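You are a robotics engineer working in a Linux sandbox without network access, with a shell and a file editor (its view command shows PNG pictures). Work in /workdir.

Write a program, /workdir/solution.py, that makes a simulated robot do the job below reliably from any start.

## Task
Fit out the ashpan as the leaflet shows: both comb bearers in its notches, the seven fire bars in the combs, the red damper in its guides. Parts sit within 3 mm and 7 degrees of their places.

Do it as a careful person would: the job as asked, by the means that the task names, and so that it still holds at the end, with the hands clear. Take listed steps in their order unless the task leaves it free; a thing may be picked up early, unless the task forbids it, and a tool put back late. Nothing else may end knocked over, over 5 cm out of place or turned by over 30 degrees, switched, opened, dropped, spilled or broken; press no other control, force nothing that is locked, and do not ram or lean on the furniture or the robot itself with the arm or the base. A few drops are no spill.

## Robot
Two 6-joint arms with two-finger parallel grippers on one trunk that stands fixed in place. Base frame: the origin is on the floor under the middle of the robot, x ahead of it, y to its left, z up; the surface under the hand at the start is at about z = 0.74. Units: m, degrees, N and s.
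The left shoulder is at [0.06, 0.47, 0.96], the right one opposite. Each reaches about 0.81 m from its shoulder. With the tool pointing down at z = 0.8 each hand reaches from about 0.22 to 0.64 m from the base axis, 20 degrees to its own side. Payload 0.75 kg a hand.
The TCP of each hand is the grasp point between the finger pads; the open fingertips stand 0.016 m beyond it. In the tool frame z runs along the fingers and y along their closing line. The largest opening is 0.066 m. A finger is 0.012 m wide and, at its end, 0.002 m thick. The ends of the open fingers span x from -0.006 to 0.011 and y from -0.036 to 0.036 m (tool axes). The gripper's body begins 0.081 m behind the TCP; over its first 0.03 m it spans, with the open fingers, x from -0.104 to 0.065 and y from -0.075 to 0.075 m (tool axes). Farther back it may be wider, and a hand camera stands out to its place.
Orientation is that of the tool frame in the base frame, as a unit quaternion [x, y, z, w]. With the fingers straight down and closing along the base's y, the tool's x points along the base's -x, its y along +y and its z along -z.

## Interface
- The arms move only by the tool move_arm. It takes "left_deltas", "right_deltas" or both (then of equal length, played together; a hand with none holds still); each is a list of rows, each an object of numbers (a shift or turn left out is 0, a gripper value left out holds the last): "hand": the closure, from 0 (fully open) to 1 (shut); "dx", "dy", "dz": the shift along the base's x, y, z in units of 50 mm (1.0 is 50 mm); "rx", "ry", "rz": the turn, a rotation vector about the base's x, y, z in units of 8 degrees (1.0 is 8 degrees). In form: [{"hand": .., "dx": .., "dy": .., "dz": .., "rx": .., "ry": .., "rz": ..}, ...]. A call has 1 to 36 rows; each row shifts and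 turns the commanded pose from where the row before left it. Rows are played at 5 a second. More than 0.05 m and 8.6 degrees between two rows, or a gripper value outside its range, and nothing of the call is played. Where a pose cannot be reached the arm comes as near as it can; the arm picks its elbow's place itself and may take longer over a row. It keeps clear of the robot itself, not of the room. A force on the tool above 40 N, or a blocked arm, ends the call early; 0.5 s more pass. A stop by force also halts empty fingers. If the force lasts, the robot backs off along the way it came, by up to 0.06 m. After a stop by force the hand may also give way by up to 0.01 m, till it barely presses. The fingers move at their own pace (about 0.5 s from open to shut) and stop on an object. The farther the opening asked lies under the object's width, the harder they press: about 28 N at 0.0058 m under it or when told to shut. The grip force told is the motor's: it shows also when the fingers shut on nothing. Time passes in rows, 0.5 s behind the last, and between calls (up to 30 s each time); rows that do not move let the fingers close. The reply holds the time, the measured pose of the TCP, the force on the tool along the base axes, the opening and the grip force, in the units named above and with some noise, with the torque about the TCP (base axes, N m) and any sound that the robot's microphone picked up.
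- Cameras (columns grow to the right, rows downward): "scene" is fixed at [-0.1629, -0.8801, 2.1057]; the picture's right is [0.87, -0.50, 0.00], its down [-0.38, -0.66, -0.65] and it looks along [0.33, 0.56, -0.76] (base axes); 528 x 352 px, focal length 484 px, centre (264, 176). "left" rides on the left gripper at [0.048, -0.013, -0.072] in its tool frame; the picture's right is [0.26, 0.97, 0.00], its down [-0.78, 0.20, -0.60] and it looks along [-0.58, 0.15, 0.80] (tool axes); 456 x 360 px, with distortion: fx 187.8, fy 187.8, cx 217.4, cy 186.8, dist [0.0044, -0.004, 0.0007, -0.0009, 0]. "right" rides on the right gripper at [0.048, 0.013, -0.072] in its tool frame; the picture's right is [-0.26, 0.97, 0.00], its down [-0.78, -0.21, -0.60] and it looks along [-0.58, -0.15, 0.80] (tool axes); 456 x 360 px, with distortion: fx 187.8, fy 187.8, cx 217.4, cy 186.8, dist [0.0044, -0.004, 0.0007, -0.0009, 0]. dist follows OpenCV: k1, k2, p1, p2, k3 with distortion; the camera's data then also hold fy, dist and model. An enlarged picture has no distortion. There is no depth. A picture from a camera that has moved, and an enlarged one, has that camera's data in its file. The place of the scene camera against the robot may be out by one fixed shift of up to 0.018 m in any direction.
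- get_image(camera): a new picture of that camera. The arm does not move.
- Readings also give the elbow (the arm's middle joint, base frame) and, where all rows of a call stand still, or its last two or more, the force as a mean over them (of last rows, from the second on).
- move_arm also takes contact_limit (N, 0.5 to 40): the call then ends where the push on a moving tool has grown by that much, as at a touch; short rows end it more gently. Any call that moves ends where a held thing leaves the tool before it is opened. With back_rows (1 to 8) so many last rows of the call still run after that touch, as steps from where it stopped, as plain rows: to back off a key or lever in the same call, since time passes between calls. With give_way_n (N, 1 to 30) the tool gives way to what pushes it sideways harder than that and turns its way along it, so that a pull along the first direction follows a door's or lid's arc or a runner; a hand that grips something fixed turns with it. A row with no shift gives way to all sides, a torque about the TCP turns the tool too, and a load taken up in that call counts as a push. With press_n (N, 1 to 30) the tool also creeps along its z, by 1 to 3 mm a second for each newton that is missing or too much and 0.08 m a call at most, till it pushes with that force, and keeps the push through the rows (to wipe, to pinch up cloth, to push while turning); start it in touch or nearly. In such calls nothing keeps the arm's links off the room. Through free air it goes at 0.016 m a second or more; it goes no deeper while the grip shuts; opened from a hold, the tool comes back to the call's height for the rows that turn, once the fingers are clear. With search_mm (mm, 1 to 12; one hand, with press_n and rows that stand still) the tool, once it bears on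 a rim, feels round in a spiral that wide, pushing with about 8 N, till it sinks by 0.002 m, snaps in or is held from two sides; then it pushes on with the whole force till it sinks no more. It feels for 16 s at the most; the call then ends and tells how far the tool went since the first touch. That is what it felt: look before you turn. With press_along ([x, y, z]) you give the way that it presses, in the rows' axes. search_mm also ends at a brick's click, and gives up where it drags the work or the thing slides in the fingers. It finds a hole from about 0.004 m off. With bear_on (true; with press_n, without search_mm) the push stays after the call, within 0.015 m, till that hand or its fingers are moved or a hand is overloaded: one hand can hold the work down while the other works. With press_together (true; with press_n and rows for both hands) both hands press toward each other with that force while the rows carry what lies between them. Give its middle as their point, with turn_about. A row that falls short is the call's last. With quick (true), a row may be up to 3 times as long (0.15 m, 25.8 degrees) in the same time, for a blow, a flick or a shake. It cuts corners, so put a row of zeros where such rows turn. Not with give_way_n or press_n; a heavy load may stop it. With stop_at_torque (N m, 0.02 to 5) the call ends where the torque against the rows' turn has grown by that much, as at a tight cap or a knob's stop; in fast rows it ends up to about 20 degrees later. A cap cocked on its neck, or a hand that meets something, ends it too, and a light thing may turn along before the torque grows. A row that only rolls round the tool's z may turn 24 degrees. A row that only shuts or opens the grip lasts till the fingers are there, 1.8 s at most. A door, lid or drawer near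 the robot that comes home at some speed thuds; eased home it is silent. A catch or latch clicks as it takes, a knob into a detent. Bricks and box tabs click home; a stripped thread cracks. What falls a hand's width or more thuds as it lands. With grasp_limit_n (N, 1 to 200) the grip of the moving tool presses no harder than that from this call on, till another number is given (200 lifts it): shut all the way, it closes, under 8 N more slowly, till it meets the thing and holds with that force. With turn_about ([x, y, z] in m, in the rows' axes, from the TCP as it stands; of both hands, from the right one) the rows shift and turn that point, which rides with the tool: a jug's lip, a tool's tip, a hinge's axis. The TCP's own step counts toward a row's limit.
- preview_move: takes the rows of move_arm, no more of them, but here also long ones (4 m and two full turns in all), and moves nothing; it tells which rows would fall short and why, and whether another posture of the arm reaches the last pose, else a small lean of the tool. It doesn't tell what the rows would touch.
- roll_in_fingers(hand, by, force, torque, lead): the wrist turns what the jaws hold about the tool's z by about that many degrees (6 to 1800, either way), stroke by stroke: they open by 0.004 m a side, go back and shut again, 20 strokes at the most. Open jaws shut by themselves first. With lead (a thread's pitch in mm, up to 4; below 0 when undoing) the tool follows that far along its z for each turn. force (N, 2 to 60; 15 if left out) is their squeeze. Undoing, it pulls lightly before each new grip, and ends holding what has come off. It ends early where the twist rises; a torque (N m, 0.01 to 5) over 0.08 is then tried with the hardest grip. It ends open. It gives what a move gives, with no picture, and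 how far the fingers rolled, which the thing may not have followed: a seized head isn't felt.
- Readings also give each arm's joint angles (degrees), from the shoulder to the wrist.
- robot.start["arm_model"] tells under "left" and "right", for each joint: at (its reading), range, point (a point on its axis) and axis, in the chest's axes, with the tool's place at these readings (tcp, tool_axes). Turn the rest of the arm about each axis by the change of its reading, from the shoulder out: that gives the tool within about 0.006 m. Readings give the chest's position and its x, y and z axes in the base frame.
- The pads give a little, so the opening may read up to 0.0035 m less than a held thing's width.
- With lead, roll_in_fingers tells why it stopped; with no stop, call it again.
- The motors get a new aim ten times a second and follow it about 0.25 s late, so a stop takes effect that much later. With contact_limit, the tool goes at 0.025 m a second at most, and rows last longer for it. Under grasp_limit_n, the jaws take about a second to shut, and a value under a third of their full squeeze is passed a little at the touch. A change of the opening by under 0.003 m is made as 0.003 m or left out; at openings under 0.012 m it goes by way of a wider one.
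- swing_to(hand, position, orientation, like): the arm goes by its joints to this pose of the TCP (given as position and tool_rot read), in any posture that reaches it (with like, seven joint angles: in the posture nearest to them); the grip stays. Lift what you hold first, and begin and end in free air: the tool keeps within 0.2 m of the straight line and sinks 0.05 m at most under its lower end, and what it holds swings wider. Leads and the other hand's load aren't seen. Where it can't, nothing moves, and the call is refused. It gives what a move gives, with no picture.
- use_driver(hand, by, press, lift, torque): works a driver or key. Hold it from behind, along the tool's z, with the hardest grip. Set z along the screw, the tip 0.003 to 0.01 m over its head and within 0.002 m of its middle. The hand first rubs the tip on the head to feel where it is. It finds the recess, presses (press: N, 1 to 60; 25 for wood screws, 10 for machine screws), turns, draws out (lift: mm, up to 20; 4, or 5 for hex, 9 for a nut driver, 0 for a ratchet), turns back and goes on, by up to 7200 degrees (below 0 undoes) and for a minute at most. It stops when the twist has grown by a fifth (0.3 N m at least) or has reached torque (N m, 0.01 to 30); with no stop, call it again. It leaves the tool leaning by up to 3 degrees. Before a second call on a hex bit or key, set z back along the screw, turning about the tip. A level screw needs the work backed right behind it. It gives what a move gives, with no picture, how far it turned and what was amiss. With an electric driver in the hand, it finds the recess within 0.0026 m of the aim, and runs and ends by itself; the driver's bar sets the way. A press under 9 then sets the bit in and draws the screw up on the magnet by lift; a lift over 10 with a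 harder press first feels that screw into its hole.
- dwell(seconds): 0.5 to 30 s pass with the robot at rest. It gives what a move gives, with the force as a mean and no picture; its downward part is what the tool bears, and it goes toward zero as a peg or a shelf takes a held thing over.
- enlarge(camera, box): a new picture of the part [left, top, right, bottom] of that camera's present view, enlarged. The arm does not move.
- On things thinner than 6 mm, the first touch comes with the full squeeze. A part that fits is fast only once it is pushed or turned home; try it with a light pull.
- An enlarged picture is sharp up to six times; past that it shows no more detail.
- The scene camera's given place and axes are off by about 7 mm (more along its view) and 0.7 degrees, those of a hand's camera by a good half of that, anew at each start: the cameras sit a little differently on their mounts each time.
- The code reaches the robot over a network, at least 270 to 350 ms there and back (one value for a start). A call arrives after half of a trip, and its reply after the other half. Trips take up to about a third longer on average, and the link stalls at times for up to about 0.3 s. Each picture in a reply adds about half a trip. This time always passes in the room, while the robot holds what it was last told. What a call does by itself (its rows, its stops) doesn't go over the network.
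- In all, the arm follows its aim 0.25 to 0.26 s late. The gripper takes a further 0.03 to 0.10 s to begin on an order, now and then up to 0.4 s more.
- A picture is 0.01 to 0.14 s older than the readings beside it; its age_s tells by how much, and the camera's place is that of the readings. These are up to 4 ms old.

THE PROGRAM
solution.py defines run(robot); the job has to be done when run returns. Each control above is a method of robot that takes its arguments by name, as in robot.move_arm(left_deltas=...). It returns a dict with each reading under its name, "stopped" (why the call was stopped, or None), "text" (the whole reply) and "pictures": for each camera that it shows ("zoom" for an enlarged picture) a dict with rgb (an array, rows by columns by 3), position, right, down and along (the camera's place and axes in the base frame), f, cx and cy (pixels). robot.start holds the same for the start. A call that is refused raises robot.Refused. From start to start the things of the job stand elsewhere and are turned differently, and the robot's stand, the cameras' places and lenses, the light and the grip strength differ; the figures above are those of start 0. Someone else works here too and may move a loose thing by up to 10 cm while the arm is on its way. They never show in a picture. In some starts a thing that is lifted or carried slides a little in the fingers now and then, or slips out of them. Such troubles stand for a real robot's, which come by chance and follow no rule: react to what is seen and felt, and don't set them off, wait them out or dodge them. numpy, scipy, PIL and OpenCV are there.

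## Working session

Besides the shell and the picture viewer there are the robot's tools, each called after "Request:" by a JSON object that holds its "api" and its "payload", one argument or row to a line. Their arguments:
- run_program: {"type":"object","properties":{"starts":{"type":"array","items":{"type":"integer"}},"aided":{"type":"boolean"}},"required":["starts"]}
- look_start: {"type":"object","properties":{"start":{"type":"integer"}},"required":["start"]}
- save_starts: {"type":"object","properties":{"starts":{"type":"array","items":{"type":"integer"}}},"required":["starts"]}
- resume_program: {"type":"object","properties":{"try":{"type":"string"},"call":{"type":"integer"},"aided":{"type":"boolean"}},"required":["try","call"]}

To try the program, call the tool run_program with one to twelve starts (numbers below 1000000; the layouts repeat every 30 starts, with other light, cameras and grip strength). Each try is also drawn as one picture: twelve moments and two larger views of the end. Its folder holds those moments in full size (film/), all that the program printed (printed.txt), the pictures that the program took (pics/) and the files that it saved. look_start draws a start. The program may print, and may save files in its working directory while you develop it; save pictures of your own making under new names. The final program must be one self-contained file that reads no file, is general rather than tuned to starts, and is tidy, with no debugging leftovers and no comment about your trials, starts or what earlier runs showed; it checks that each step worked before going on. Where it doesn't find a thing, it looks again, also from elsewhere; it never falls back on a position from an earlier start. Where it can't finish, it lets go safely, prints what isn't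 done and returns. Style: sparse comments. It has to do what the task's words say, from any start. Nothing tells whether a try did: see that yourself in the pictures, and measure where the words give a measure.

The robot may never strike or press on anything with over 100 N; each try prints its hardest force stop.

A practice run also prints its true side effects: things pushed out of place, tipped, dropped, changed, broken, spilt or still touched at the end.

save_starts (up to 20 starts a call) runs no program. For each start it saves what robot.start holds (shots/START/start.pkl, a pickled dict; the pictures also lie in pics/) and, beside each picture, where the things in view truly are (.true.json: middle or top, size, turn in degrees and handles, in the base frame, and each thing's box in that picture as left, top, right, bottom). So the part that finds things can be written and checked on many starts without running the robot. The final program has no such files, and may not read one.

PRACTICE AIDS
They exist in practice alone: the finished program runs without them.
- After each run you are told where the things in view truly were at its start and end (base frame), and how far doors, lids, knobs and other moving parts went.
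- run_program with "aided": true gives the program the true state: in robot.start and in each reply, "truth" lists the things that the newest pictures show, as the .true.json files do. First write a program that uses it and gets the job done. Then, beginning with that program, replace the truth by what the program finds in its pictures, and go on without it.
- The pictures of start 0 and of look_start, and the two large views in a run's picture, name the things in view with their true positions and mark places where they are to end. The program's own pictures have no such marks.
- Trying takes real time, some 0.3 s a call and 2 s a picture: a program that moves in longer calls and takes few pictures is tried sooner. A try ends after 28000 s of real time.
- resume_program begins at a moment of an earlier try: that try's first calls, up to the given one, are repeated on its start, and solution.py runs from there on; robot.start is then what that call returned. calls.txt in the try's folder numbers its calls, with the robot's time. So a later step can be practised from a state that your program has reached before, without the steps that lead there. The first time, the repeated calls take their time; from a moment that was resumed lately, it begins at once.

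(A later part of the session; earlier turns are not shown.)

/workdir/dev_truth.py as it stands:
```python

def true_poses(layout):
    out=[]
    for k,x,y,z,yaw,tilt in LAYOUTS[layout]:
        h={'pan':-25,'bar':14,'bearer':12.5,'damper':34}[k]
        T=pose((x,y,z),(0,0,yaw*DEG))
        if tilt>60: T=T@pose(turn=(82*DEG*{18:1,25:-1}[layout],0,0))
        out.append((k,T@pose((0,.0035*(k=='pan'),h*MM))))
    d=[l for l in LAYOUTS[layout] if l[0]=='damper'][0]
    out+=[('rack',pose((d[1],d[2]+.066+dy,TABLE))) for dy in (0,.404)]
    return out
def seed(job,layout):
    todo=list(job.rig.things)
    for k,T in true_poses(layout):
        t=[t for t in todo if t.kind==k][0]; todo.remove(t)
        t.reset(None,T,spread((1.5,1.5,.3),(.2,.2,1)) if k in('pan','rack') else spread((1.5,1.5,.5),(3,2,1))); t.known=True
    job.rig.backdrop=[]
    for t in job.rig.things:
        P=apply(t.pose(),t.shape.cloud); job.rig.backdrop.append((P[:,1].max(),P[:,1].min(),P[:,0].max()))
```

```bash
cd /workdir && cat lib/g_plan.py lib/h_scout.py
```

```text
# ---------------------------------------------------------------- grips and seats

# A face to take a part by: its roll about the long axis, where the pads bear (y, z), how much deeper the
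# fingertips go, the width, and the offsets from the middle.
FACES = {'bar': [(0, (0, 0), 9, 12, (0, 15, 28)), (82, (0, -13.7), 3.3, 27, (0, 14, 24)),
                 (-82, (0, -13.7), 3.3, 27, (0, 14, 24)), (180, (0, -15), 3, 9, (0, 14))],
         'bearer': [(0, (0, -8), 8, 8, (0, 10.5, 21, 31.5)), (0, (0, -5.5), 5.5, 8, (10.5, 31.5)),
                    (90, (0, -12.5), 3, 25, (10.5, 31.5)), (-90, (0, -12.5), 3, 25, (10.5, 31.5)), (180, (0, -17), 7, 8, (0, 21))],
         'damper': [(0, (0, -6), 6, 3, (0, 8)), (0, (0, -31), 7, 3, (36,)), (90, (0, -46), 1, 44, (32,)), (-90, (0, -46), 1, 44, (32,))]}
EASY_OFFSET = {'bar': 9, 'bearer': 20, 'damper': 25}
HOVER = 0.06


class Grip:
    """A pose of the tool on a part. Begun with a tilt, it rolls the part into line as the fingers shut."""

    def __init__(self, kind, face, offset, lean, yaw, tilt=0):
        roll, bearing, depth, width, _ = face
        self.recipe = kind, face, offset, lean, yaw
        self.roll, self.width = roll * DEG, (width + 2 * depth * np.sin(abs(tilt) * DEG)) * MM
        self.pinch = (pose(np.r_[0, bearing] * MM, (self.roll, 0, 0)) @ pose(turn=(0, 0, yaw))
                      @ pose((-offset * MM, 0, 0), (tilt * DEG, 0, 0)))
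        sunk = depth - 4.9 * np.sin(abs(lean) * DEG) * (0.4 if roll == 0 else 1)
        self.local = self.pinch @ pose(np.array([-np.tan(lean * DEG), 0, -1]) * sunk * MM) @ facing(0, lean * DEG) @ pose(-TIP)
        self.cost = ((offset / EASY_OFFSET[kind]) ** 2 + ((lean - 20) / 35) ** 2 + max(0, abs(lean) - 30) / 12
                     + FACES[kind].index(face) * (roll == 0))

    def tilted(self, tilt):
        return Grip(*self.recipe, tilt)

    def moved(self, local):
        grip = copy.copy(self)
        grip.local = local
        return grip

    def outward(self, part_pose):
        return part_pose[:3, :3] @ self.pinch[:3, 2]

    def tool(self, part_pose, height=0):
        """Tool pose on a part, or that far out from the gripped face."""
        return pose(self.outward(part_pose) * height) @ part_pose @ self.local


GRIPS = {kind: [Grip(kind, face, offset, lean, yaw) for face in faces for offset in sorted({*face[4], *np.negative(face[4])})
                for yaw in (0, np.pi) for lean in (-40, -28, -15, 0, 15, 28, 40)] for kind, faces in FACES.items()}
# Ways to come down on a part: cost, tilt, spare opening and the clearance needed (mm).
APPROACHES = [(cost + abs(tilt) / 7, tilt, spare, need) for tilt in (0, 11, -11, 22, -22)
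              for cost, spare, need in ((0, 12, 3), (1, 7, 1.5), (4, 5, 0.5))]


class Seat:
    """A part's place in the pan, and the stops (aside, up) on the way in."""
    STOPS = {'bearer': [(0, 13)], 'bar': [(0, 12)], 'damper': [(-3, 43), (0.8, 43), (0, 30)]}

    def __init__(self, pan, kind, name, place, yaw):
        self.pan, self.kind, self.name = pan, kind, name
        self.locals = [pose(np.array(place) * MM, (0, 0, yaw + flip)) for flip in (0, np.pi)]
        self.stops = [pose((0, aside * MM, up * MM)) for aside, up in self.STOPS[kind]]
        self.hover = pose((0, 0, 0.08 if kind == 'damper' else 0.05))

    def holds(self, part, height=3 * MM):
        """Whether both ends of the part are in this place, or less than the height above it."""
        ends = part.shape.middle + np.outer((-0.75, 0.75), part.shape.high * (1, 0, 0))
        return part.kind == self.kind and any(
            T[2, 2] > np.cos(10 * DEG) and (np.linalg.norm((apply(T, ends) - ends) / (3.5 * MM, 3 * MM, height), axis=1) < 1).all()
            for T in np.linalg.inv(self.pan.pose() @ np.array(self.locals)) @ part.pose())


def leaflet_order(pan):
    return ([Seat(pan, 'bearer', f'comb bearer {i + 1}', (0, y, 54.5), 0) for i, y in enumerate((-65, 65))]
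            + [Seat(pan, 'bar', f'fire bar {i + 1}', (21 * (i - 3), 0, 61.8), np.pi / 2) for i in range(7)]
            + [Seat(pan, 'damper', 'damper', (0, -93.3, 71.8), 0)])


def strain(arm, *poses):
    """Cost of holding the tool at these poses; infinite where the arm can't."""
    worst = 0
    for T in poses:
        q = arm.solve(T)
        if not arm.allows(q, 2 * DEG):
            return np.inf
        worst = max(worst, 2 * np.exp(-arm.slack(q) / (8 * DEG)).sum() + (q[3] / 1.2) ** 2)
    return worst


def hands_apart(first, second):
    if np.linalg.norm((first.pinch - second.pinch)[:3, 3]) < 0.025:
        return False
    return all(clearance(hand_solids(first.tool(np.eye(4), a), first.width + 0.012),
                         hand_solids(second.tool(np.eye(4), b), second.width + 0.012), 0.02) > 0.009
               for a, b in ((0, 0), (0, 0.03), (0.03, 0)))


class Planner:
    """Chooses arms and grips that take a part to a seat, through hand-overs if need be."""

    def __init__(self, rig, pan):
        self.rig, self.pan, self.variety = rig, pan, 0

    def picks(self, part):
        T = part.pose()
        costs = {(arm, grip): strain(arm, grip.tool(T), grip.tool(T, HOVER)) + grip.cost + self.variety * RANDOM.random()
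                 for arm in self.rig.arms for grip in GRIPS[part.kind] if grip.outward(T)[2] > 0.55}
        return {key: cost for key, cost in costs.items() if cost < np.inf}

    def put(self, arm, grip, seat):
        """The cost of seating a part that the arm holds by this grip, and the better way round for it."""
        pan, options = self.pan.pose(), [(np.inf, None)]
        for local in seat.locals if grip.roll == 0 else ():
            cost = strain(arm, grip.tool(pan @ local), grip.tool(pan @ seat.hover @ local))
            if cost < np.inf:
                hand = hand_solids(grip.tool(pan @ local), grip.width + 6 * MM)
                around = [thing.solid() for thing in self.rig.known() if thing.parent is None]
                if self.rig.open_room(hand) > 5 * MM and clearance(hand, around, 3 * MM) > 2 * MM:
                    options.append((cost, local))
        return min(options, key=lambda option: option[0])

    def puts(self, seat):
        costs = {(arm, grip): self.put(arm, grip, seat)[0] for arm in self.rig.arms for grip in GRIPS[seat.kind]}
        return {key: cost for key, cost in costs.items() if cost < np.inf}

    def rank(self, parts, seats):
        """The parts, led by the one for the first seat with which all seats are filled with the least trouble."""
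        picks, puts = [self.picks(part) for part in parts], [self.puts(seat) for seat in seats]
        cost = np.array([[min([15] + [pick[key] + put[key] for key in pick if key in put]) for pick in picks] for put in puts])
        cost[0] -= 100
        best = parts[linear_sum_assignment(cost)[1][0]]
        return sorted(parts, key=lambda part: part is not best)

    def gets_down(self, arm, grip, part, T, spare=12, need=3):
        """Whether the open hand gets to its grip on the part, were that at T."""
        poses = [grip.tool(T, height) for height in (0, 0.015, HOVER)]
        return strain(arm, *poses) < np.inf and all(
            self.rig.clear(arm.solids(arm.solve(U), grip.width + spare * MM), part, (need + 1) * MM) > need * MM for U in poses)

    def pick(self, part, seat):
        """Arm, grip and opening for taking a part on its way to the seat, or None."""
        picks, puts, onward = self.picks(part), self.puts(seat), {}
        options = [(cost + puts.get(key, 8) + way[0], key, way[1:]) for key, cost in picks.items() for way in APPROACHES
                   if key[1].roll == 0 or way[1] == 0]
        for _, key, (tilt, spare, need) in sorted(options, key=lambda option: option[0]):
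            arm, grip = key[0], key[1].tilted(tilt)
            if onward.get(key, True) and self.gets_down(arm, grip, part, part.pose(), spare, need):
                onward[key] = key in puts or self.depot(*key, part, puts) is not None or self.relay(*key, part.kind, puts)
                if onward[key]:
                    return arm, grip, grip.width + spare * MM
        return None

    def depot(self, arm, grip, part, puts=None):
        """A bare patch of the table for a held part; given puts, one where it stands and can be taken by one of them."""
        if puts is not None and (grip.roll != 0 or part.kind == 'damper'):
            return None
        level, options = pose(turn=(-grip.roll, 0, 0)), []
        height = TABLE - apply(level, part.shape.cloud)[:, 2].min()
        around = [thing.solid() for thing in self.rig.known() if thing is not part]
        takers = sorted(puts, key=lambda key: puts[key] + key[1].cost)[:8] if puts is not None else [(arm, grip)]
        for x, y, yaw in itertools.product((0.26, 0.3, 0.35, 0.42, 0.49), np.arange(-0.2, 0.4, 0.04), np.arange(12) * 30 * DEG):
            T = pose((x, y, height), (0, 0, yaw)) @ level
            cost = strain(arm, grip.tool(T))
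            if cost < np.inf and clearance([(part.shape, T)], around, 0.03) > 0.025:
                options += [(cost + strain(a, g.tool(T)) + g.cost + abs(y), T, a, g) for a, g in takers]
        for cost, T, taker, second in sorted(options, key=lambda option: option[0]):
            if cost < np.inf and self.gets_down(arm, grip, part, T, 12, 6) and self.gets_down(taker, second, part, T, 12, 6):
                return T
        return None

    def relay(self, giver, first, kind, puts, twice=True):
        """Where to hand the part over and the taker's grip, from which it is seated or once more handed over."""
        taker = self.rig.other(giver)
        grips = [grip for grip in GRIPS[kind] if (taker, grip) in puts or twice and first.roll != 0 and grip.roll == 0]
        for second in sorted(grips, key=lambda grip: grip.cost + puts.get((taker, grip), 10)):
            meeting = self.meeting(giver, first, second) if hands_apart(first, second) else None
            if meeting is not None and ((taker, second) in puts or self.relay(taker, second, kind, puts, False)):
                return meeting, second
        return None

    def meeting(self, giver, first, second):
        """A pose of the part in the air at which both arms can have their grips on it."""
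        taker, options = self.rig.other(giver), []
        for x, yaw in itertools.product((0.34, 0.4), np.arange(12) * 30 * DEG):
            T = pose((x, 0, TABLE + 0.19), (0, 0, yaw)) @ pose(turn=(-(first.roll + second.roll) / 2, 0, 0))
            options.append((strain(giver, first.tool(T), first.tool(T, HOVER))
                            + strain(taker, second.tool(T), second.tool(T, HOVER)), T))
        for cost, T in sorted(options, key=lambda option: option[0]):
            if cost < np.inf:
                one, two = (arm.solids(arm.solve(grip.tool(T)), grip.width) for arm, grip in ((giver, first), (taker, second)))
                if clearance(one[4:], two[4:], 0.03) > 0.025 and self.rig.open_room(one[:5] + two[:5]) > 0.02:
                    return T
        return None


# ---------------------------------------------------------------- taking stock

HOME = np.array([10, -5, 105, 0, 75, 0]) * DEG
HALF_TURN = pose(turn=(0, 0, np.pi))
# Views of the left half of the table, mirrored for the right arm: spot (x, y), distance, yaw and lean.
SURVEY = [(0.42, 0.39, 0.3, 100, 15), (0.44, 0.2, 0.28, 100, 15), (0.44, 0.02, 0.33, 95, 20), (0.34, 0.1, 0.3, -10, 0),
          (0.54, 0.1, 0.33, -10, -25), (0.55, 0.33, 0.28, 0, -15), (0.26, 0.35, 0.3, -10, 20), (0.44, 0.26, 0.28, -85, 0),
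          (0.44, 0.04, 0.31, -85, -15)]


def upright(T, z):
    return pose((T[0, 3], T[1, 3], z), (0, 0, np.arctan2(T[1, 0], T[0, 0])))


def same_place(A, B, distance):
    return np.linalg.norm((A - B)[:3, 3]) < distance and abs(A[:3, 0] @ B[:3, 0]) > 0.98


class Scout:
    """Looks round with the hand cameras, and keeps the list of things true."""

    def __init__(self, rig):
        self.rig = rig
        rig.things = [Thing(rig.belief, kind) for kind in ['pan'] + 2 * ['rack'] + 2 * ['bearer'] + 7 * ['bar'] + ['damper']]
        self.pan = rig.things[0]
        self.seats = leaflet_order(self.pan)

    def look(self, arm, spot=None):
        """A picture, enlarged round the spot if there is one; everything known that it shows is measured."""
        picture = self.rig.snap(arm, spot)
        self.rig.study(picture, self.rig.known())
        return picture

    def park(self, arm):
        if np.abs(arm.joints.q - HOME * arm.mirror).max() > 5 * DEG:
            self.rig.go(arm, HOME * arm.mirror)

    def tour(self, arm, views):
        """Pictures from those of the views (spot, distance, yaw, lean) that the arm can get to."""
        rig, pictures = self.rig, []
        self.park(rig.other(arm))
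        if arm.held is None and arm.gap < 0.06:
            rig.set_gap(arm, WIDEST)
        for spot, distance, yaw, lean in views:
            q = viewpoint(arm, spot, distance, yaw * arm.sign * DEG, lean * DEG)
            path = rig.route(arm, q) if arm.allows(q) and rig.room(arm, q) > 0.02 else None
            if path is not None:
                rig.follow(arm, path)
                pictures += [self.look(arm), self.look(arm, spot)]
        return pictures

    def survey(self, twist=0):
        return [picture for arm in self.rig.arms[::-1] for picture in self.tour(arm, [
            (np.array([x, y * arm.sign, TABLE + 0.03]), distance, yaw + twist, lean) for x, y, distance, yaw, lean in SURVEY])]

    def circle(self, spot, distance):
        """Pictures of a spot from several sides."""
        views = [(spot, distance, yaw, lean) for yaw, lean in ((-75, -25), (-15, -20), (80, 20))]
        return [picture for arm in self.rig.arms for picture in self.tour(arm, views)]

    def watch(self, arm, T, shape):
        """Bring the idle arm's camera to where it sees the side of a part at the pose T; None where it can't."""
        rig, points, options = self.rig, apply(T, shape.cloud[::4]), []
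        blockers = [(s, invert(B)) for s, B in rig.other(arm).solids() + [self.pan.solid()]]
        for yaw, lean, distance in itertools.product(range(-120, 121, 20), (-45, -30, -15), (0.25, 0.32)):
            q = viewpoint(arm, points.mean(0), distance, yaw * DEG, lean * DEG)
            if arm.allows(q, 2 * DEG):
                eye = (arm.pose_at(q) @ arm.camera.local)[:3, 3]
                hidden = np.any([s.cast(apply(B, eye), (points - eye) @ B[:3, :3].T) < 1 for s, B in blockers], 0).mean()
                sight = unit(points.mean(0) - eye)
                options.append(((sight @ T[:3, 0]) ** 2 + 2 * (sight[2] + 0.6) ** 2 + 1.5 * hidden + 2 * distance, q))
        for _, q in sorted(options, key=lambda option: option[0])[:40]:
            path = rig.route(arm, q) if rig.room(arm, q) > 0.025 else None
            if path is not None:
                rig.follow(arm, path)
                return arm
        return None

    def sightings(self, pictures):
        """What looks like the pan in single pictures: (merit, picture, pose)."""
        out = []
        for picture in pictures[::2]:
            finder = Finder([picture], [])
            found = finder.candidates('pan', askew=True)[:4]
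            out += [(merit, picture, T) for merit, T in zip(finder.evidence('pan', found), found) if merit > 250]
        return sorted(out, key=lambda sighting: -sighting[0])

    def calibrate(self, pictures):
        """Find the pan as the place on which most pictures agree, and set both arms right by it."""
        def agreeing(T):
            return list({p: (merit, p, U) for merit, p, U in sightings[::-1] if same_place(T, U, 0.045)}.values())[::-1]

        sightings = self.sightings(pictures)
        votes = max((agreeing(T) for _, _, T in sightings), key=lambda group: sum(s[0] for s in group), default=[])
        if len(votes) < 2:
            raise Setback('the ashpan is not in sight')
        first = max(votes, key=lambda s: s[0])[2]
        close = self.circle(np.mean([T[:3, 3] for _, _, T in votes], 0) + (0, 0, 0.03), 0.28)
        sightings += self.sightings(close)
        sightings.sort(key=lambda sighting: -sighting[0])
        votes = sorted(agreeing(first), key=lambda s: -s[0])
        if any(sum(p.arm is arm for _, p, _ in votes) < 2 for arm in self.rig.arms):
            raise Setback('the ashpan was not seen well enough')
        self.pan.reset(None, upright(first, TABLE), spread((40, 40, 0.3), (0.1, 0.1, 8)))
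        self.pan.known = True
        for _, picture, T in votes:
            T = T if T[:3, 0] @ first[:3, 0] > 0 else T @ HALF_TURN
            self.rig.study(picture, [self.pan], invert(picture.clues.camera) @ T)
        ways = np.array([self.pan.pose(), self.pan.pose() @ HALF_TURN])
        way = ways[Finder(pictures + close, []).evidence('pan', ways).argmax()]
        self.pan.reset(None, upright(way, TABLE), spread((4, 4, 0.3), (0.1, 0.1, 2)))
        for picture in close + pictures:
            self.rig.study(picture, [self.pan])
        return pictures + close

    def missing(self, kind=None):
        return [thing for thing in self.rig.things if not thing.known and kind in (None, thing.kind)]

    def likely(self, kind):
        """Poses worth trying: where a thing was last, a part in a seat or a rack's slot, a rack under a part."""
        def in_slots(part):
            return [pose((0, y * MM, IN_RACK[part] * MM)) for y in RACK_SLOTS]

        last = [thing.pose() for thing in self.missing(kind) if thing.pose()[2, 3] > 0.5]
        if kind == 'rack':
            return last + [upright(t.pose() @ invert(T), TABLE) for t in self.rig.known() if t.kind in ('bar', 'bearer')
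                           and abs(t.pose()[2, 3] - TABLE - IN_RACK[t.kind] * MM) < 5 * MM for T in in_slots(t.kind)]
        return (last + [self.pan.pose() @ seat.locals[0] for seat in self.seats if seat.kind == kind]
                + [t.pose() @ T for t in self.rig.known() if t.kind == 'rack' and kind != 'pan' for T in in_slots(kind)])

    def in_pan(self, part):
        return (np.abs(apply(invert(self.pan.pose()), part.middle())) < (0.085, 0.1, 0.1)).all()

    def adopt(self, finder, kinds, least):
        """Give the best places that the finder offers to the missing things of these kinds."""
        options = [(kind, askew, finder.candidates(kind, askew, () if askew else self.likely(kind)))
                   for kind in kinds if self.missing(kind) for askew in ((False,) if kind in FIXTURES else (False, True))]
        options += [(kind, askew, found @ HALF_TURN) for kind, askew, found in options if kind == 'pan']
        new = []
        while True:
            offers = [(merit * (0.8 if askew else 1), kind, askew, T) for kind, askew, found in options if self.missing(kind)
                      for merit, T in zip(finder.evidence(kind, found), found) if merit > least]
            for merit, kind, askew, T in sorted(offers, key=lambda offer: -offer[0]):
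                around = [t.solid() for t in self.rig.known() if kind not in FIXTURES or t.kind in FIXTURES]
                if clearance([(SHAPES[kind], T)], around, 0) > -2.5 * MM:
                    break
            else:
                return new
            thing = self.missing(kind)[0]
            thing.reset(None, T, spread((2, 2, 0.3), (0.1, 0.1, 1)) if kind in FIXTURES else spread(2, (5 if askew else 2, 1, 1)))
            thing.known = True
            finder.add(thing)
            new.append(thing)

    def search(self, pictures, steps=(1500, 800, 400, 300)):
        """Find the missing things, the plainest first."""
        for least in steps:
            if self.missing():
                finder = Finder(pictures, [t for t in self.rig.known() if not self.rig.holder(t)])
                new = [t for kinds in (['pan'], ['bar', 'bearer', 'damper'], ['rack']) for t in self.adopt(finder, kinds, least)]
                for picture in pictures:
                    self.rig.study(picture, new)
                for thing in new:
                    points = apply(thing.pose(), thing.shape.cloud)
                    self.rig.backdrop.append((points[:, 1].max(), points[:, 1].min(), points[:, 0].max()))
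                    if thing.kind not in FIXTURES and self.in_pan(thing):
                        thing.attach(self.pan)
                self.review(pictures, new)
        for picture in pictures:
            picture.clues = None

    def review(self, pictures, things):
        """Give up the places that these pictures speak against."""
        for thing in things:
            if not self.rig.holder(thing) and support(pictures, thing, 200) < ENOUGH[thing.kind] - 0.03:
                thing.known = False


def support(pictures, thing, least):
    """How well the pictures bear out a thing; not a number where they show too few of its edge points."""
    values, counts = np.array([p.support.get(thing, (0, 0)) for p in pictures] + [(0, 0)]).T
    return values @ counts / counts.sum() if counts.sum() >= least else np.nan
```

```bash
cd /workdir && cat lib/j_job.py; cat t_plan.py
```

```text
# ---------------------------------------------------------------- handling parts

class Handler:
    """The steps of taking and placing a part; each is checked, and a failed check is a Setback."""

    def __init__(self, rig, scout, planner):
        self.rig, self.scout, self.planner, self.pan = rig, scout, planner, scout.pan

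    def confirm(self, pictures, thing, looseness):
        """Make sure that the pictures bear out a thing, if need be by letting it lie further off."""
        if support(pictures, thing, 40) < ENOUGH[thing.kind]:
            thing.loosen(looseness)
            for picture in pictures:
                self.rig.study(picture, [thing])
            if support(pictures, thing, 40) < ENOUGH[thing.kind]:
                raise Setback(f'a {thing.kind} is not where it was expected')

    def take(self, arm, part, grip, gap):
        rig, giver = self.rig, self.rig.holder(part)
        rig.set_gap(arm, max(gap, 0.03))
        rig.go(arm, arm.solve(grip.tool(part.pose(), HOVER)))
        part.loosen(spread((1.5, 1.5, 0.3), (1, 0.3, 1)))
        self.confirm([self.scout.look(arm)], part, spread((4, 4, 2), (6, 2, 3)))
        if gap < 0.03:
            rig.set_gap(arm, gap)
        for height in (0.02, 0):
            for _ in range(3):
                goal = grip.tool(part.pose(), height)
                rig.reach(arm, goal, free=height > 0)
                miss = step_between(goal, arm.tool.pose())[:3]
                if miss @ grip.outward(part.pose()) > 5 * MM:
                    raise Setback(f'the fingers do not get down beside a {part.kind}')
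                if abs(miss @ goal[:3, 1]) < 1.2 * MM and np.linalg.norm(miss) < (4 if height else 2) * MM:
                    break
        rig.set_gap(arm, 0)
        straight = grip.tilted(0)
        if not max(straight.width - 4 * MM, MM) < arm.gap < grip.width + 2.5 * MM:
            raise Setback(f'the fingers did not shut on a {part.kind}')
        off = step_between(invert(grip.local), invert(arm.tool.pose()) @ part.pose())
        part.reset(arm.tool, pose(off[:3] * (1, 0, 1)) @ invert(straight.local), spread((1, 0.4, 1), (2, 2, 0.7)))
        arm.held, arm.grip = part, straight
        if giver:
            self.let_go(giver, arm.tool)
        else:
            rig.reach(arm, raised(arm.tool.pose(), HOVER))
        self.check_load(arm)

    def let_go(self, arm, parent):
        part, arm.held = arm.held, None
        part.attach(parent)
        self.rig.set_gap(arm, max(arm.gap + 6 * MM, 12.5 * MM))
        self.rig.reach(arm, pose(arm.grip.outward(part.pose()) * HOVER) @ arm.tool.pose(), pace=0.02)

    def both_views(self, arm, watcher, part):
        return ([self.scout.look(watcher, part.middle())] if watcher else []) + [self.scout.look(arm)]

    def check_load(self, arm, watcher=None):
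        """Measure how the part lies in the fingers, since it may slide or swing there."""
        part = arm.held
        part.loosen(spread((1.2, 0.1, 1.5), (0.5, 2, 0.2)), adjoint(arm.grip.pinch))
        pictures = self.both_views(arm, watcher, part)
        if any(support([picture], part, 60) < ENOUGH[part.kind] for picture in pictures):
            self.find_swing(arm, pictures)
        self.confirm(pictures, part, spread((4, 1, 4), (4, 5, 2)))
        arm.grip = arm.grip.moved(invert(part.local))
        return pictures

    def find_swing(self, arm, pictures):
        """Try the held part at all angles about the line through the pads, and keep the best."""
        part, pinch, options = arm.held, arm.grip.pinch, []
        before = part.local
        part.loosen(spread((2, 0.2, 2), (1.5, 3, 0.5)), adjoint(pinch))
        for angle in np.arange(-12, 13) * 6 * DEG:
            part.local = before @ pinch @ pose(turn=(0, angle, 0)) @ invert(pinch)
            for picture in pictures:
                self.rig.study(picture, [part], trial=True)
            values, counts = np.array([picture.support.get(part, (0, 0)) for picture in pictures]).T
            options.append(((values - 0.4) @ counts ** 0.5 - 2 * abs(angle), part.local))
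        part.local = max(options, key=lambda option: option[0])[1]
        for picture in pictures:
            self.rig.study(picture, [part])

    def pass_on(self, giver, seat):
        """Get the part into a better grip: by way of the table where it stands there, else from hand to hand."""
        rig, part, puts = self.rig, giver.held, self.planner.puts(seat)
        depot = self.planner.depot(giver, giver.grip, part, puts)
        relay = self.planner.relay(giver, giver.grip, part.kind, puts) if depot is None else None
        if relay is None:
            return self.set_down(giver, depot)
        meeting, grip = relay
        self.scout.park(rig.other(giver))
        rig.go(giver, giver.solve(meeting @ invert(part.local)))
        self.check_load(giver)
        self.take(rig.other(giver), part, grip, grip.width + 0.012)

    def lower(self, arm, T, free):
        """Bring the held part to a pose, straight."""
        goal = T @ invert(arm.held.local)
        if not arm.allows(arm.solve(goal), -5 * DEG):
            raise Setback(f'the {arm.held.kind} has shifted too far in the fingers')
        self.rig.reach(arm, goal, free=free)
        if arm.tool.pose()[2, 3] > goal[2, 3] + 9 * MM:
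            raise Setback(f'something is in the way of the {arm.held.kind}')

    def hover(self, arm, above, T):
        """Hold the part above the pose T, with the other hand's camera on it where that can be."""
        rig, part = self.rig, arm.held
        self.scout.park(rig.other(arm))
        rig.go(arm, arm.solve(above @ invert(part.local)))
        return self.scout.watch(rig.other(arm), T, part.shape)

    def put(self, arm, seat, local):
        part = arm.held
        watcher = self.hover(arm, self.pan.pose() @ seat.hover @ local, self.pan.pose() @ seat.stops[0] @ local)
        self.pan.loosen(spread((1, 1, 0), (0, 0, 0.5)))
        self.confirm(self.check_load(arm, watcher), self.pan, spread((5, 5, 0), (0, 0, 3)))
        for stop in seat.stops:
            for _ in range(4):
                self.lower(arm, self.pan.pose() @ stop @ local, stop is seat.stops[0])
                self.check_load(arm, watcher)
                miss = step_between(self.pan.pose() @ stop @ local, part.pose())
                if (np.abs(miss[:3] @ part.pose()[:3, :3]) < np.array([1.8, 1.2, 2.5]) * MM).all() and (np.abs(miss[3:]) < 2.5 * DEG).all():
                    break
        for _ in range(3):
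            self.lower(arm, raised(self.pan.pose() @ local, MM), False)
            self.check_load(arm, watcher)
            if seat.holds(part, 5 * MM):
                break
        else:
            raise Setback(f'{seat.name} does not go down into its place')
        self.let_go(arm, self.pan)
        part.reset(self.pan, local, spread(1.5, (3, 1, 1)))
        self.rig.set_gap(arm, 0.04)
        self.confirm(self.both_views(arm, watcher, part), part, spread(4, (6, 3, 3)))
        if not seat.holds(part):
            raise Setback(f'{seat.name} does not sit right')

    def set_down(self, arm, T=None):
        """Stand the held part on the table, at T if that is given."""
        T = self.planner.depot(arm, arm.grip, arm.held) if T is None else T
        if T is None:
            return self.lay_down(arm)
        self.check_load(arm, self.hover(arm, raised(T, HOVER), raised(T, HOVER)))
        for height in (0.012, 0):
            self.lower(arm, raised(T, height), height > 0)
        self.let_go(arm, None)

    def lay_down(self, arm):
        """Lower the hand to a bare patch and let go; a part that hangs askew is turned back as its low end touches."""
        rig, grip = self.rig, arm.grip.tilted(0)
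        T = self.planner.depot(arm, grip, arm.held)
        if T is None:
            raise Setback(f'there is no room to lay a {arm.held.kind} down')
        self.scout.park(rig.other(arm))
        rig.go(arm, arm.solve(grip.tool(T, 2 * HOVER)))
        with contextlib.suppress(Setback):
            rig.reach(arm, grip.tool(T, 2 * MM), free=False)
        if arm.held:
            arm.held.local = invert(grip.local)
            self.let_go(arm, None)

    def back_off(self, arm):
        """After a setback: note a lost part, and draw the hand out of the work."""
        rig = self.rig
        if arm.lost_load():
            arm.held.attach(None)
            arm.held.known, arm.held = False, None
        if rig.room(arm, arm.joints.q) < 0.015:
            if arm.held is None and arm.gap < 0.05:
                rig.set_gap(arm, max(arm.gap + 5 * MM, 12.5 * MM))
            way = np.array([0, 0, 1]) if arm.held else unit(np.array([0, 0, 0.5]) - arm.tool.pose()[:3, 2])
            rig.reach(arm, pose(way * HOVER) @ arm.tool.pose(), free=False)


# ---------------------------------------------------------------- the job

class Job:
    MOST_SETBACKS, MOST_IN_A_ROW = 25, 8

    def __init__(self, robot):
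        self.rig = Rig(robot)
        self.scout = Scout(self.rig)
        self.planner = Planner(self.rig, self.scout.pan)
        self.handler = Handler(self.rig, self.scout, self.planner)
        self.calibrated, self.spot, self.surveys = False, None, 0

    def seated(self, part):
        return not self.rig.holder(part) and any(seat.holds(part) for seat in self.scout.seats)

    def open_seats(self):
        parts = [part for part in self.rig.known() if not self.rig.holder(part)]
        return [seat for seat in self.scout.seats if not any(map(seat.holds, parts))]

    def survey(self):
        self.surveys += 1
        return self.scout.survey((0, 25, -25)[(self.surveys - 1) % 3])

    def take_stock(self):
        """Find everything at the start; after a setback, find again what may have moved."""
        rig, scout = self.rig, self.scout
        for arm in sorted(rig.arms, key=lambda arm: not arm.lost_load()):
            if arm.lost_load():
                self.spot = np.r_[arm.held.middle()[:2], TABLE + 0.03]
            self.handler.back_off(arm)
        if not self.calibrated:
            pictures, self.calibrated = scout.calibrate(self.survey()), True
            return scout.search(pictures)
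        near = [t for t in rig.known() if np.linalg.norm((t.middle() - self.spot)[:2]) < 0.12 and not rig.holder(t)]
        for thing in near:
            thing.loosen(spread((1.5, 1.5, 0), (0, 0, 0.7)) if thing.kind in FIXTURES else spread(1, (2, 0.7, 0.7)))
        pictures = scout.circle(self.spot, 0.25)
        for thing in near:
            thing.known = thing.kind in FIXTURES or self.seated(thing) or support(pictures, thing, 200) > ENOUGH[thing.kind] + 0.25
        scout.review(pictures, rig.known())
        scout.search(pictures, (1500, 800))
        if scout.missing():
            pictures += self.survey()
            scout.review(pictures, rig.known())
            scout.search(pictures)

    def fetch(self, seat):
        scout = self.scout
        spare = [part for part in self.rig.known() if part.kind == seat.kind and not self.seated(part)]
        if not spare:
            raise Setback(f'no {seat.kind} is in sight')
        strays = [part for part in spare if scout.in_pan(part)]
        for part in self.planner.rank(strays or spare, [s for s in self.open_seats() if s.kind == seat.kind]):
            self.spot, plan = part.middle(), self.planner.pick(part, seat)
            if plan:
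                scout.park(self.rig.other(plan[0]))
                return self.handler.take(plan[0], part, *plan[1:])
        raise Setback(f'no grip takes a {seat.kind} to its seat')

    def fit(self, seat):
        if not self.scout.pan.known:
            raise Setback('the ashpan is not in sight')
        for _ in range(8):
            arm = next((arm for arm in self.rig.arms if arm.held), None)
            if arm is None:
                self.fetch(seat)
            elif arm.held.kind != seat.kind or any(t.kind not in FIXTURES and self.scout.in_pan(t) and not self.seated(t)
                                                   for t in self.rig.known() if t is not arm.held):
                self.handler.set_down(arm)
            else:
                local = self.planner.put(arm, arm.grip, seat)[1]
                if local is not None:
                    self.spot = self.scout.pan.middle()
                    return self.handler.put(arm, seat, local)
                self.handler.pass_on(arm, seat)
        raise Setback(f'no hand can seat {seat.name}')

    def inspect(self):
        scout = self.scout
        parts = [part for part in self.rig.known() if self.seated(part)]
        for part in parts:
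            part.loosen(spread(1, (1.5, 0.5, 0.5)))
        scout.review(scout.circle(scout.pan.middle(), 0.25), parts)
        if self.open_seats():
            raise Setback(f'{self.open_seats()[0].name} is not in its place')

    def work(self):
        in_a_row = 0
        for _ in range(self.MOST_SETBACKS):
            try:
                self.take_stock()
                while self.open_seats():
                    self.fit(self.open_seats()[0])
                    in_a_row = self.planner.variety = 0
                return self.inspect()
            except (Setback, self.rig.robot.Refused) as setback:
                print('Looking again:', setback)
                in_a_row += 1
                self.planner.variety = in_a_row - 1
                if in_a_row == self.MOST_IN_A_ROW:
                    return

    def finish(self):
        """Let go of whatever is held, take the hands away and tell what is left undone."""
        for arm in self.rig.arms:
            try:
                self.handler.back_off(arm)
                if arm.held:
                    self.handler.lay_down(arm)
                self.scout.park(arm)
            except (Setback, self.rig.robot.Refused) as setback:
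                print(f'The {arm.side} hand stays where it is:', setback)
        left = [seat.name for seat in self.open_seats()]
        print('Not done: ' + ', '.join(left) if left else 'All parts are in their places.')


def run(robot):
    job = Job(robot)
    try:
        job.work()
    finally:
        job.finish()
from sol import *
from layouts import LAYOUTS
exec(open('dev_truth.py').read())
import pickle,time,sys
np.set_printoptions(precision=2,suppress=True,linewidth=200)
def gname(g):
    k,face,o,l,y=g.recipe; t=np.degrees(np.arcsin((invert(g.tilted(0).pinch)@g.pinch)[2,1]))
    return 'r%.0f%s o%.0f l%.0f'%(g.roll/DEG,"'"*(FACES[k].index(face)==1 and g.roll==0),o,l)+(' t%.0f'%t if abs(t)>1 else '')
def make(L):
    class R: start=pickle.load(open(f'shots/{L}/start.pkl','rb'))
    job=Job(R); seed(job,L)
    for a in job.rig.arms: a.joints.q=HOME*a.mirror
    return job
if __name__=='__main__':
  for L in (eval(sys.argv[1])):
    job=make(L); t0=time.time(); out=[]; pl=job.planner
    for seat in job.scout.seats:
        spare=[p for p in job.rig.known() if p.kind==seat.kind and not job.seated(p)]
        for part in pl.rank(spare,[s for s in job.open_seats() if s.kind==seat.kind]):
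            plan=pl.pick(part,seat)
            if plan: break
        if plan:
            arm,grip,gap=plan; s='%s %s g%.0f'%(arm.side[0],gname(grip),(gap-grip.width)/MM); grip=grip.tilted(0)
            while pl.put(arm,grip,seat)[1] is None:
                T=pl.depot(arm,grip,part,pl.puts(seat))
                if T is not None:
                    part.reset(None,T,np.zeros(6)); arm,grip,gap=pl.pick(part,seat); s+=' -table(%.2f %.2f)-> %s %s'%(*T[:2,3],arm.side[0],gname(grip)); grip=grip.tilted(0); continue
                grip=pl.relay(arm,grip,part.kind,pl.puts(seat))[1]; arm=job.rig.other(arm); s+=' => '+gname(grip)
            out.append(s)
        else: out.append('FAIL %s picks %d puts %d'%(part.pose()[:2,3],len(pl.picks(part)),len(pl.puts(seat))))
        part.reset(job.scout.pan,seat.locals[0],np.zeros(6))
    print(L,'%.0fs'%(time.time()-t0),' | '.join(out).replace('r0 ','').replace(' g12',''),flush=True)
```

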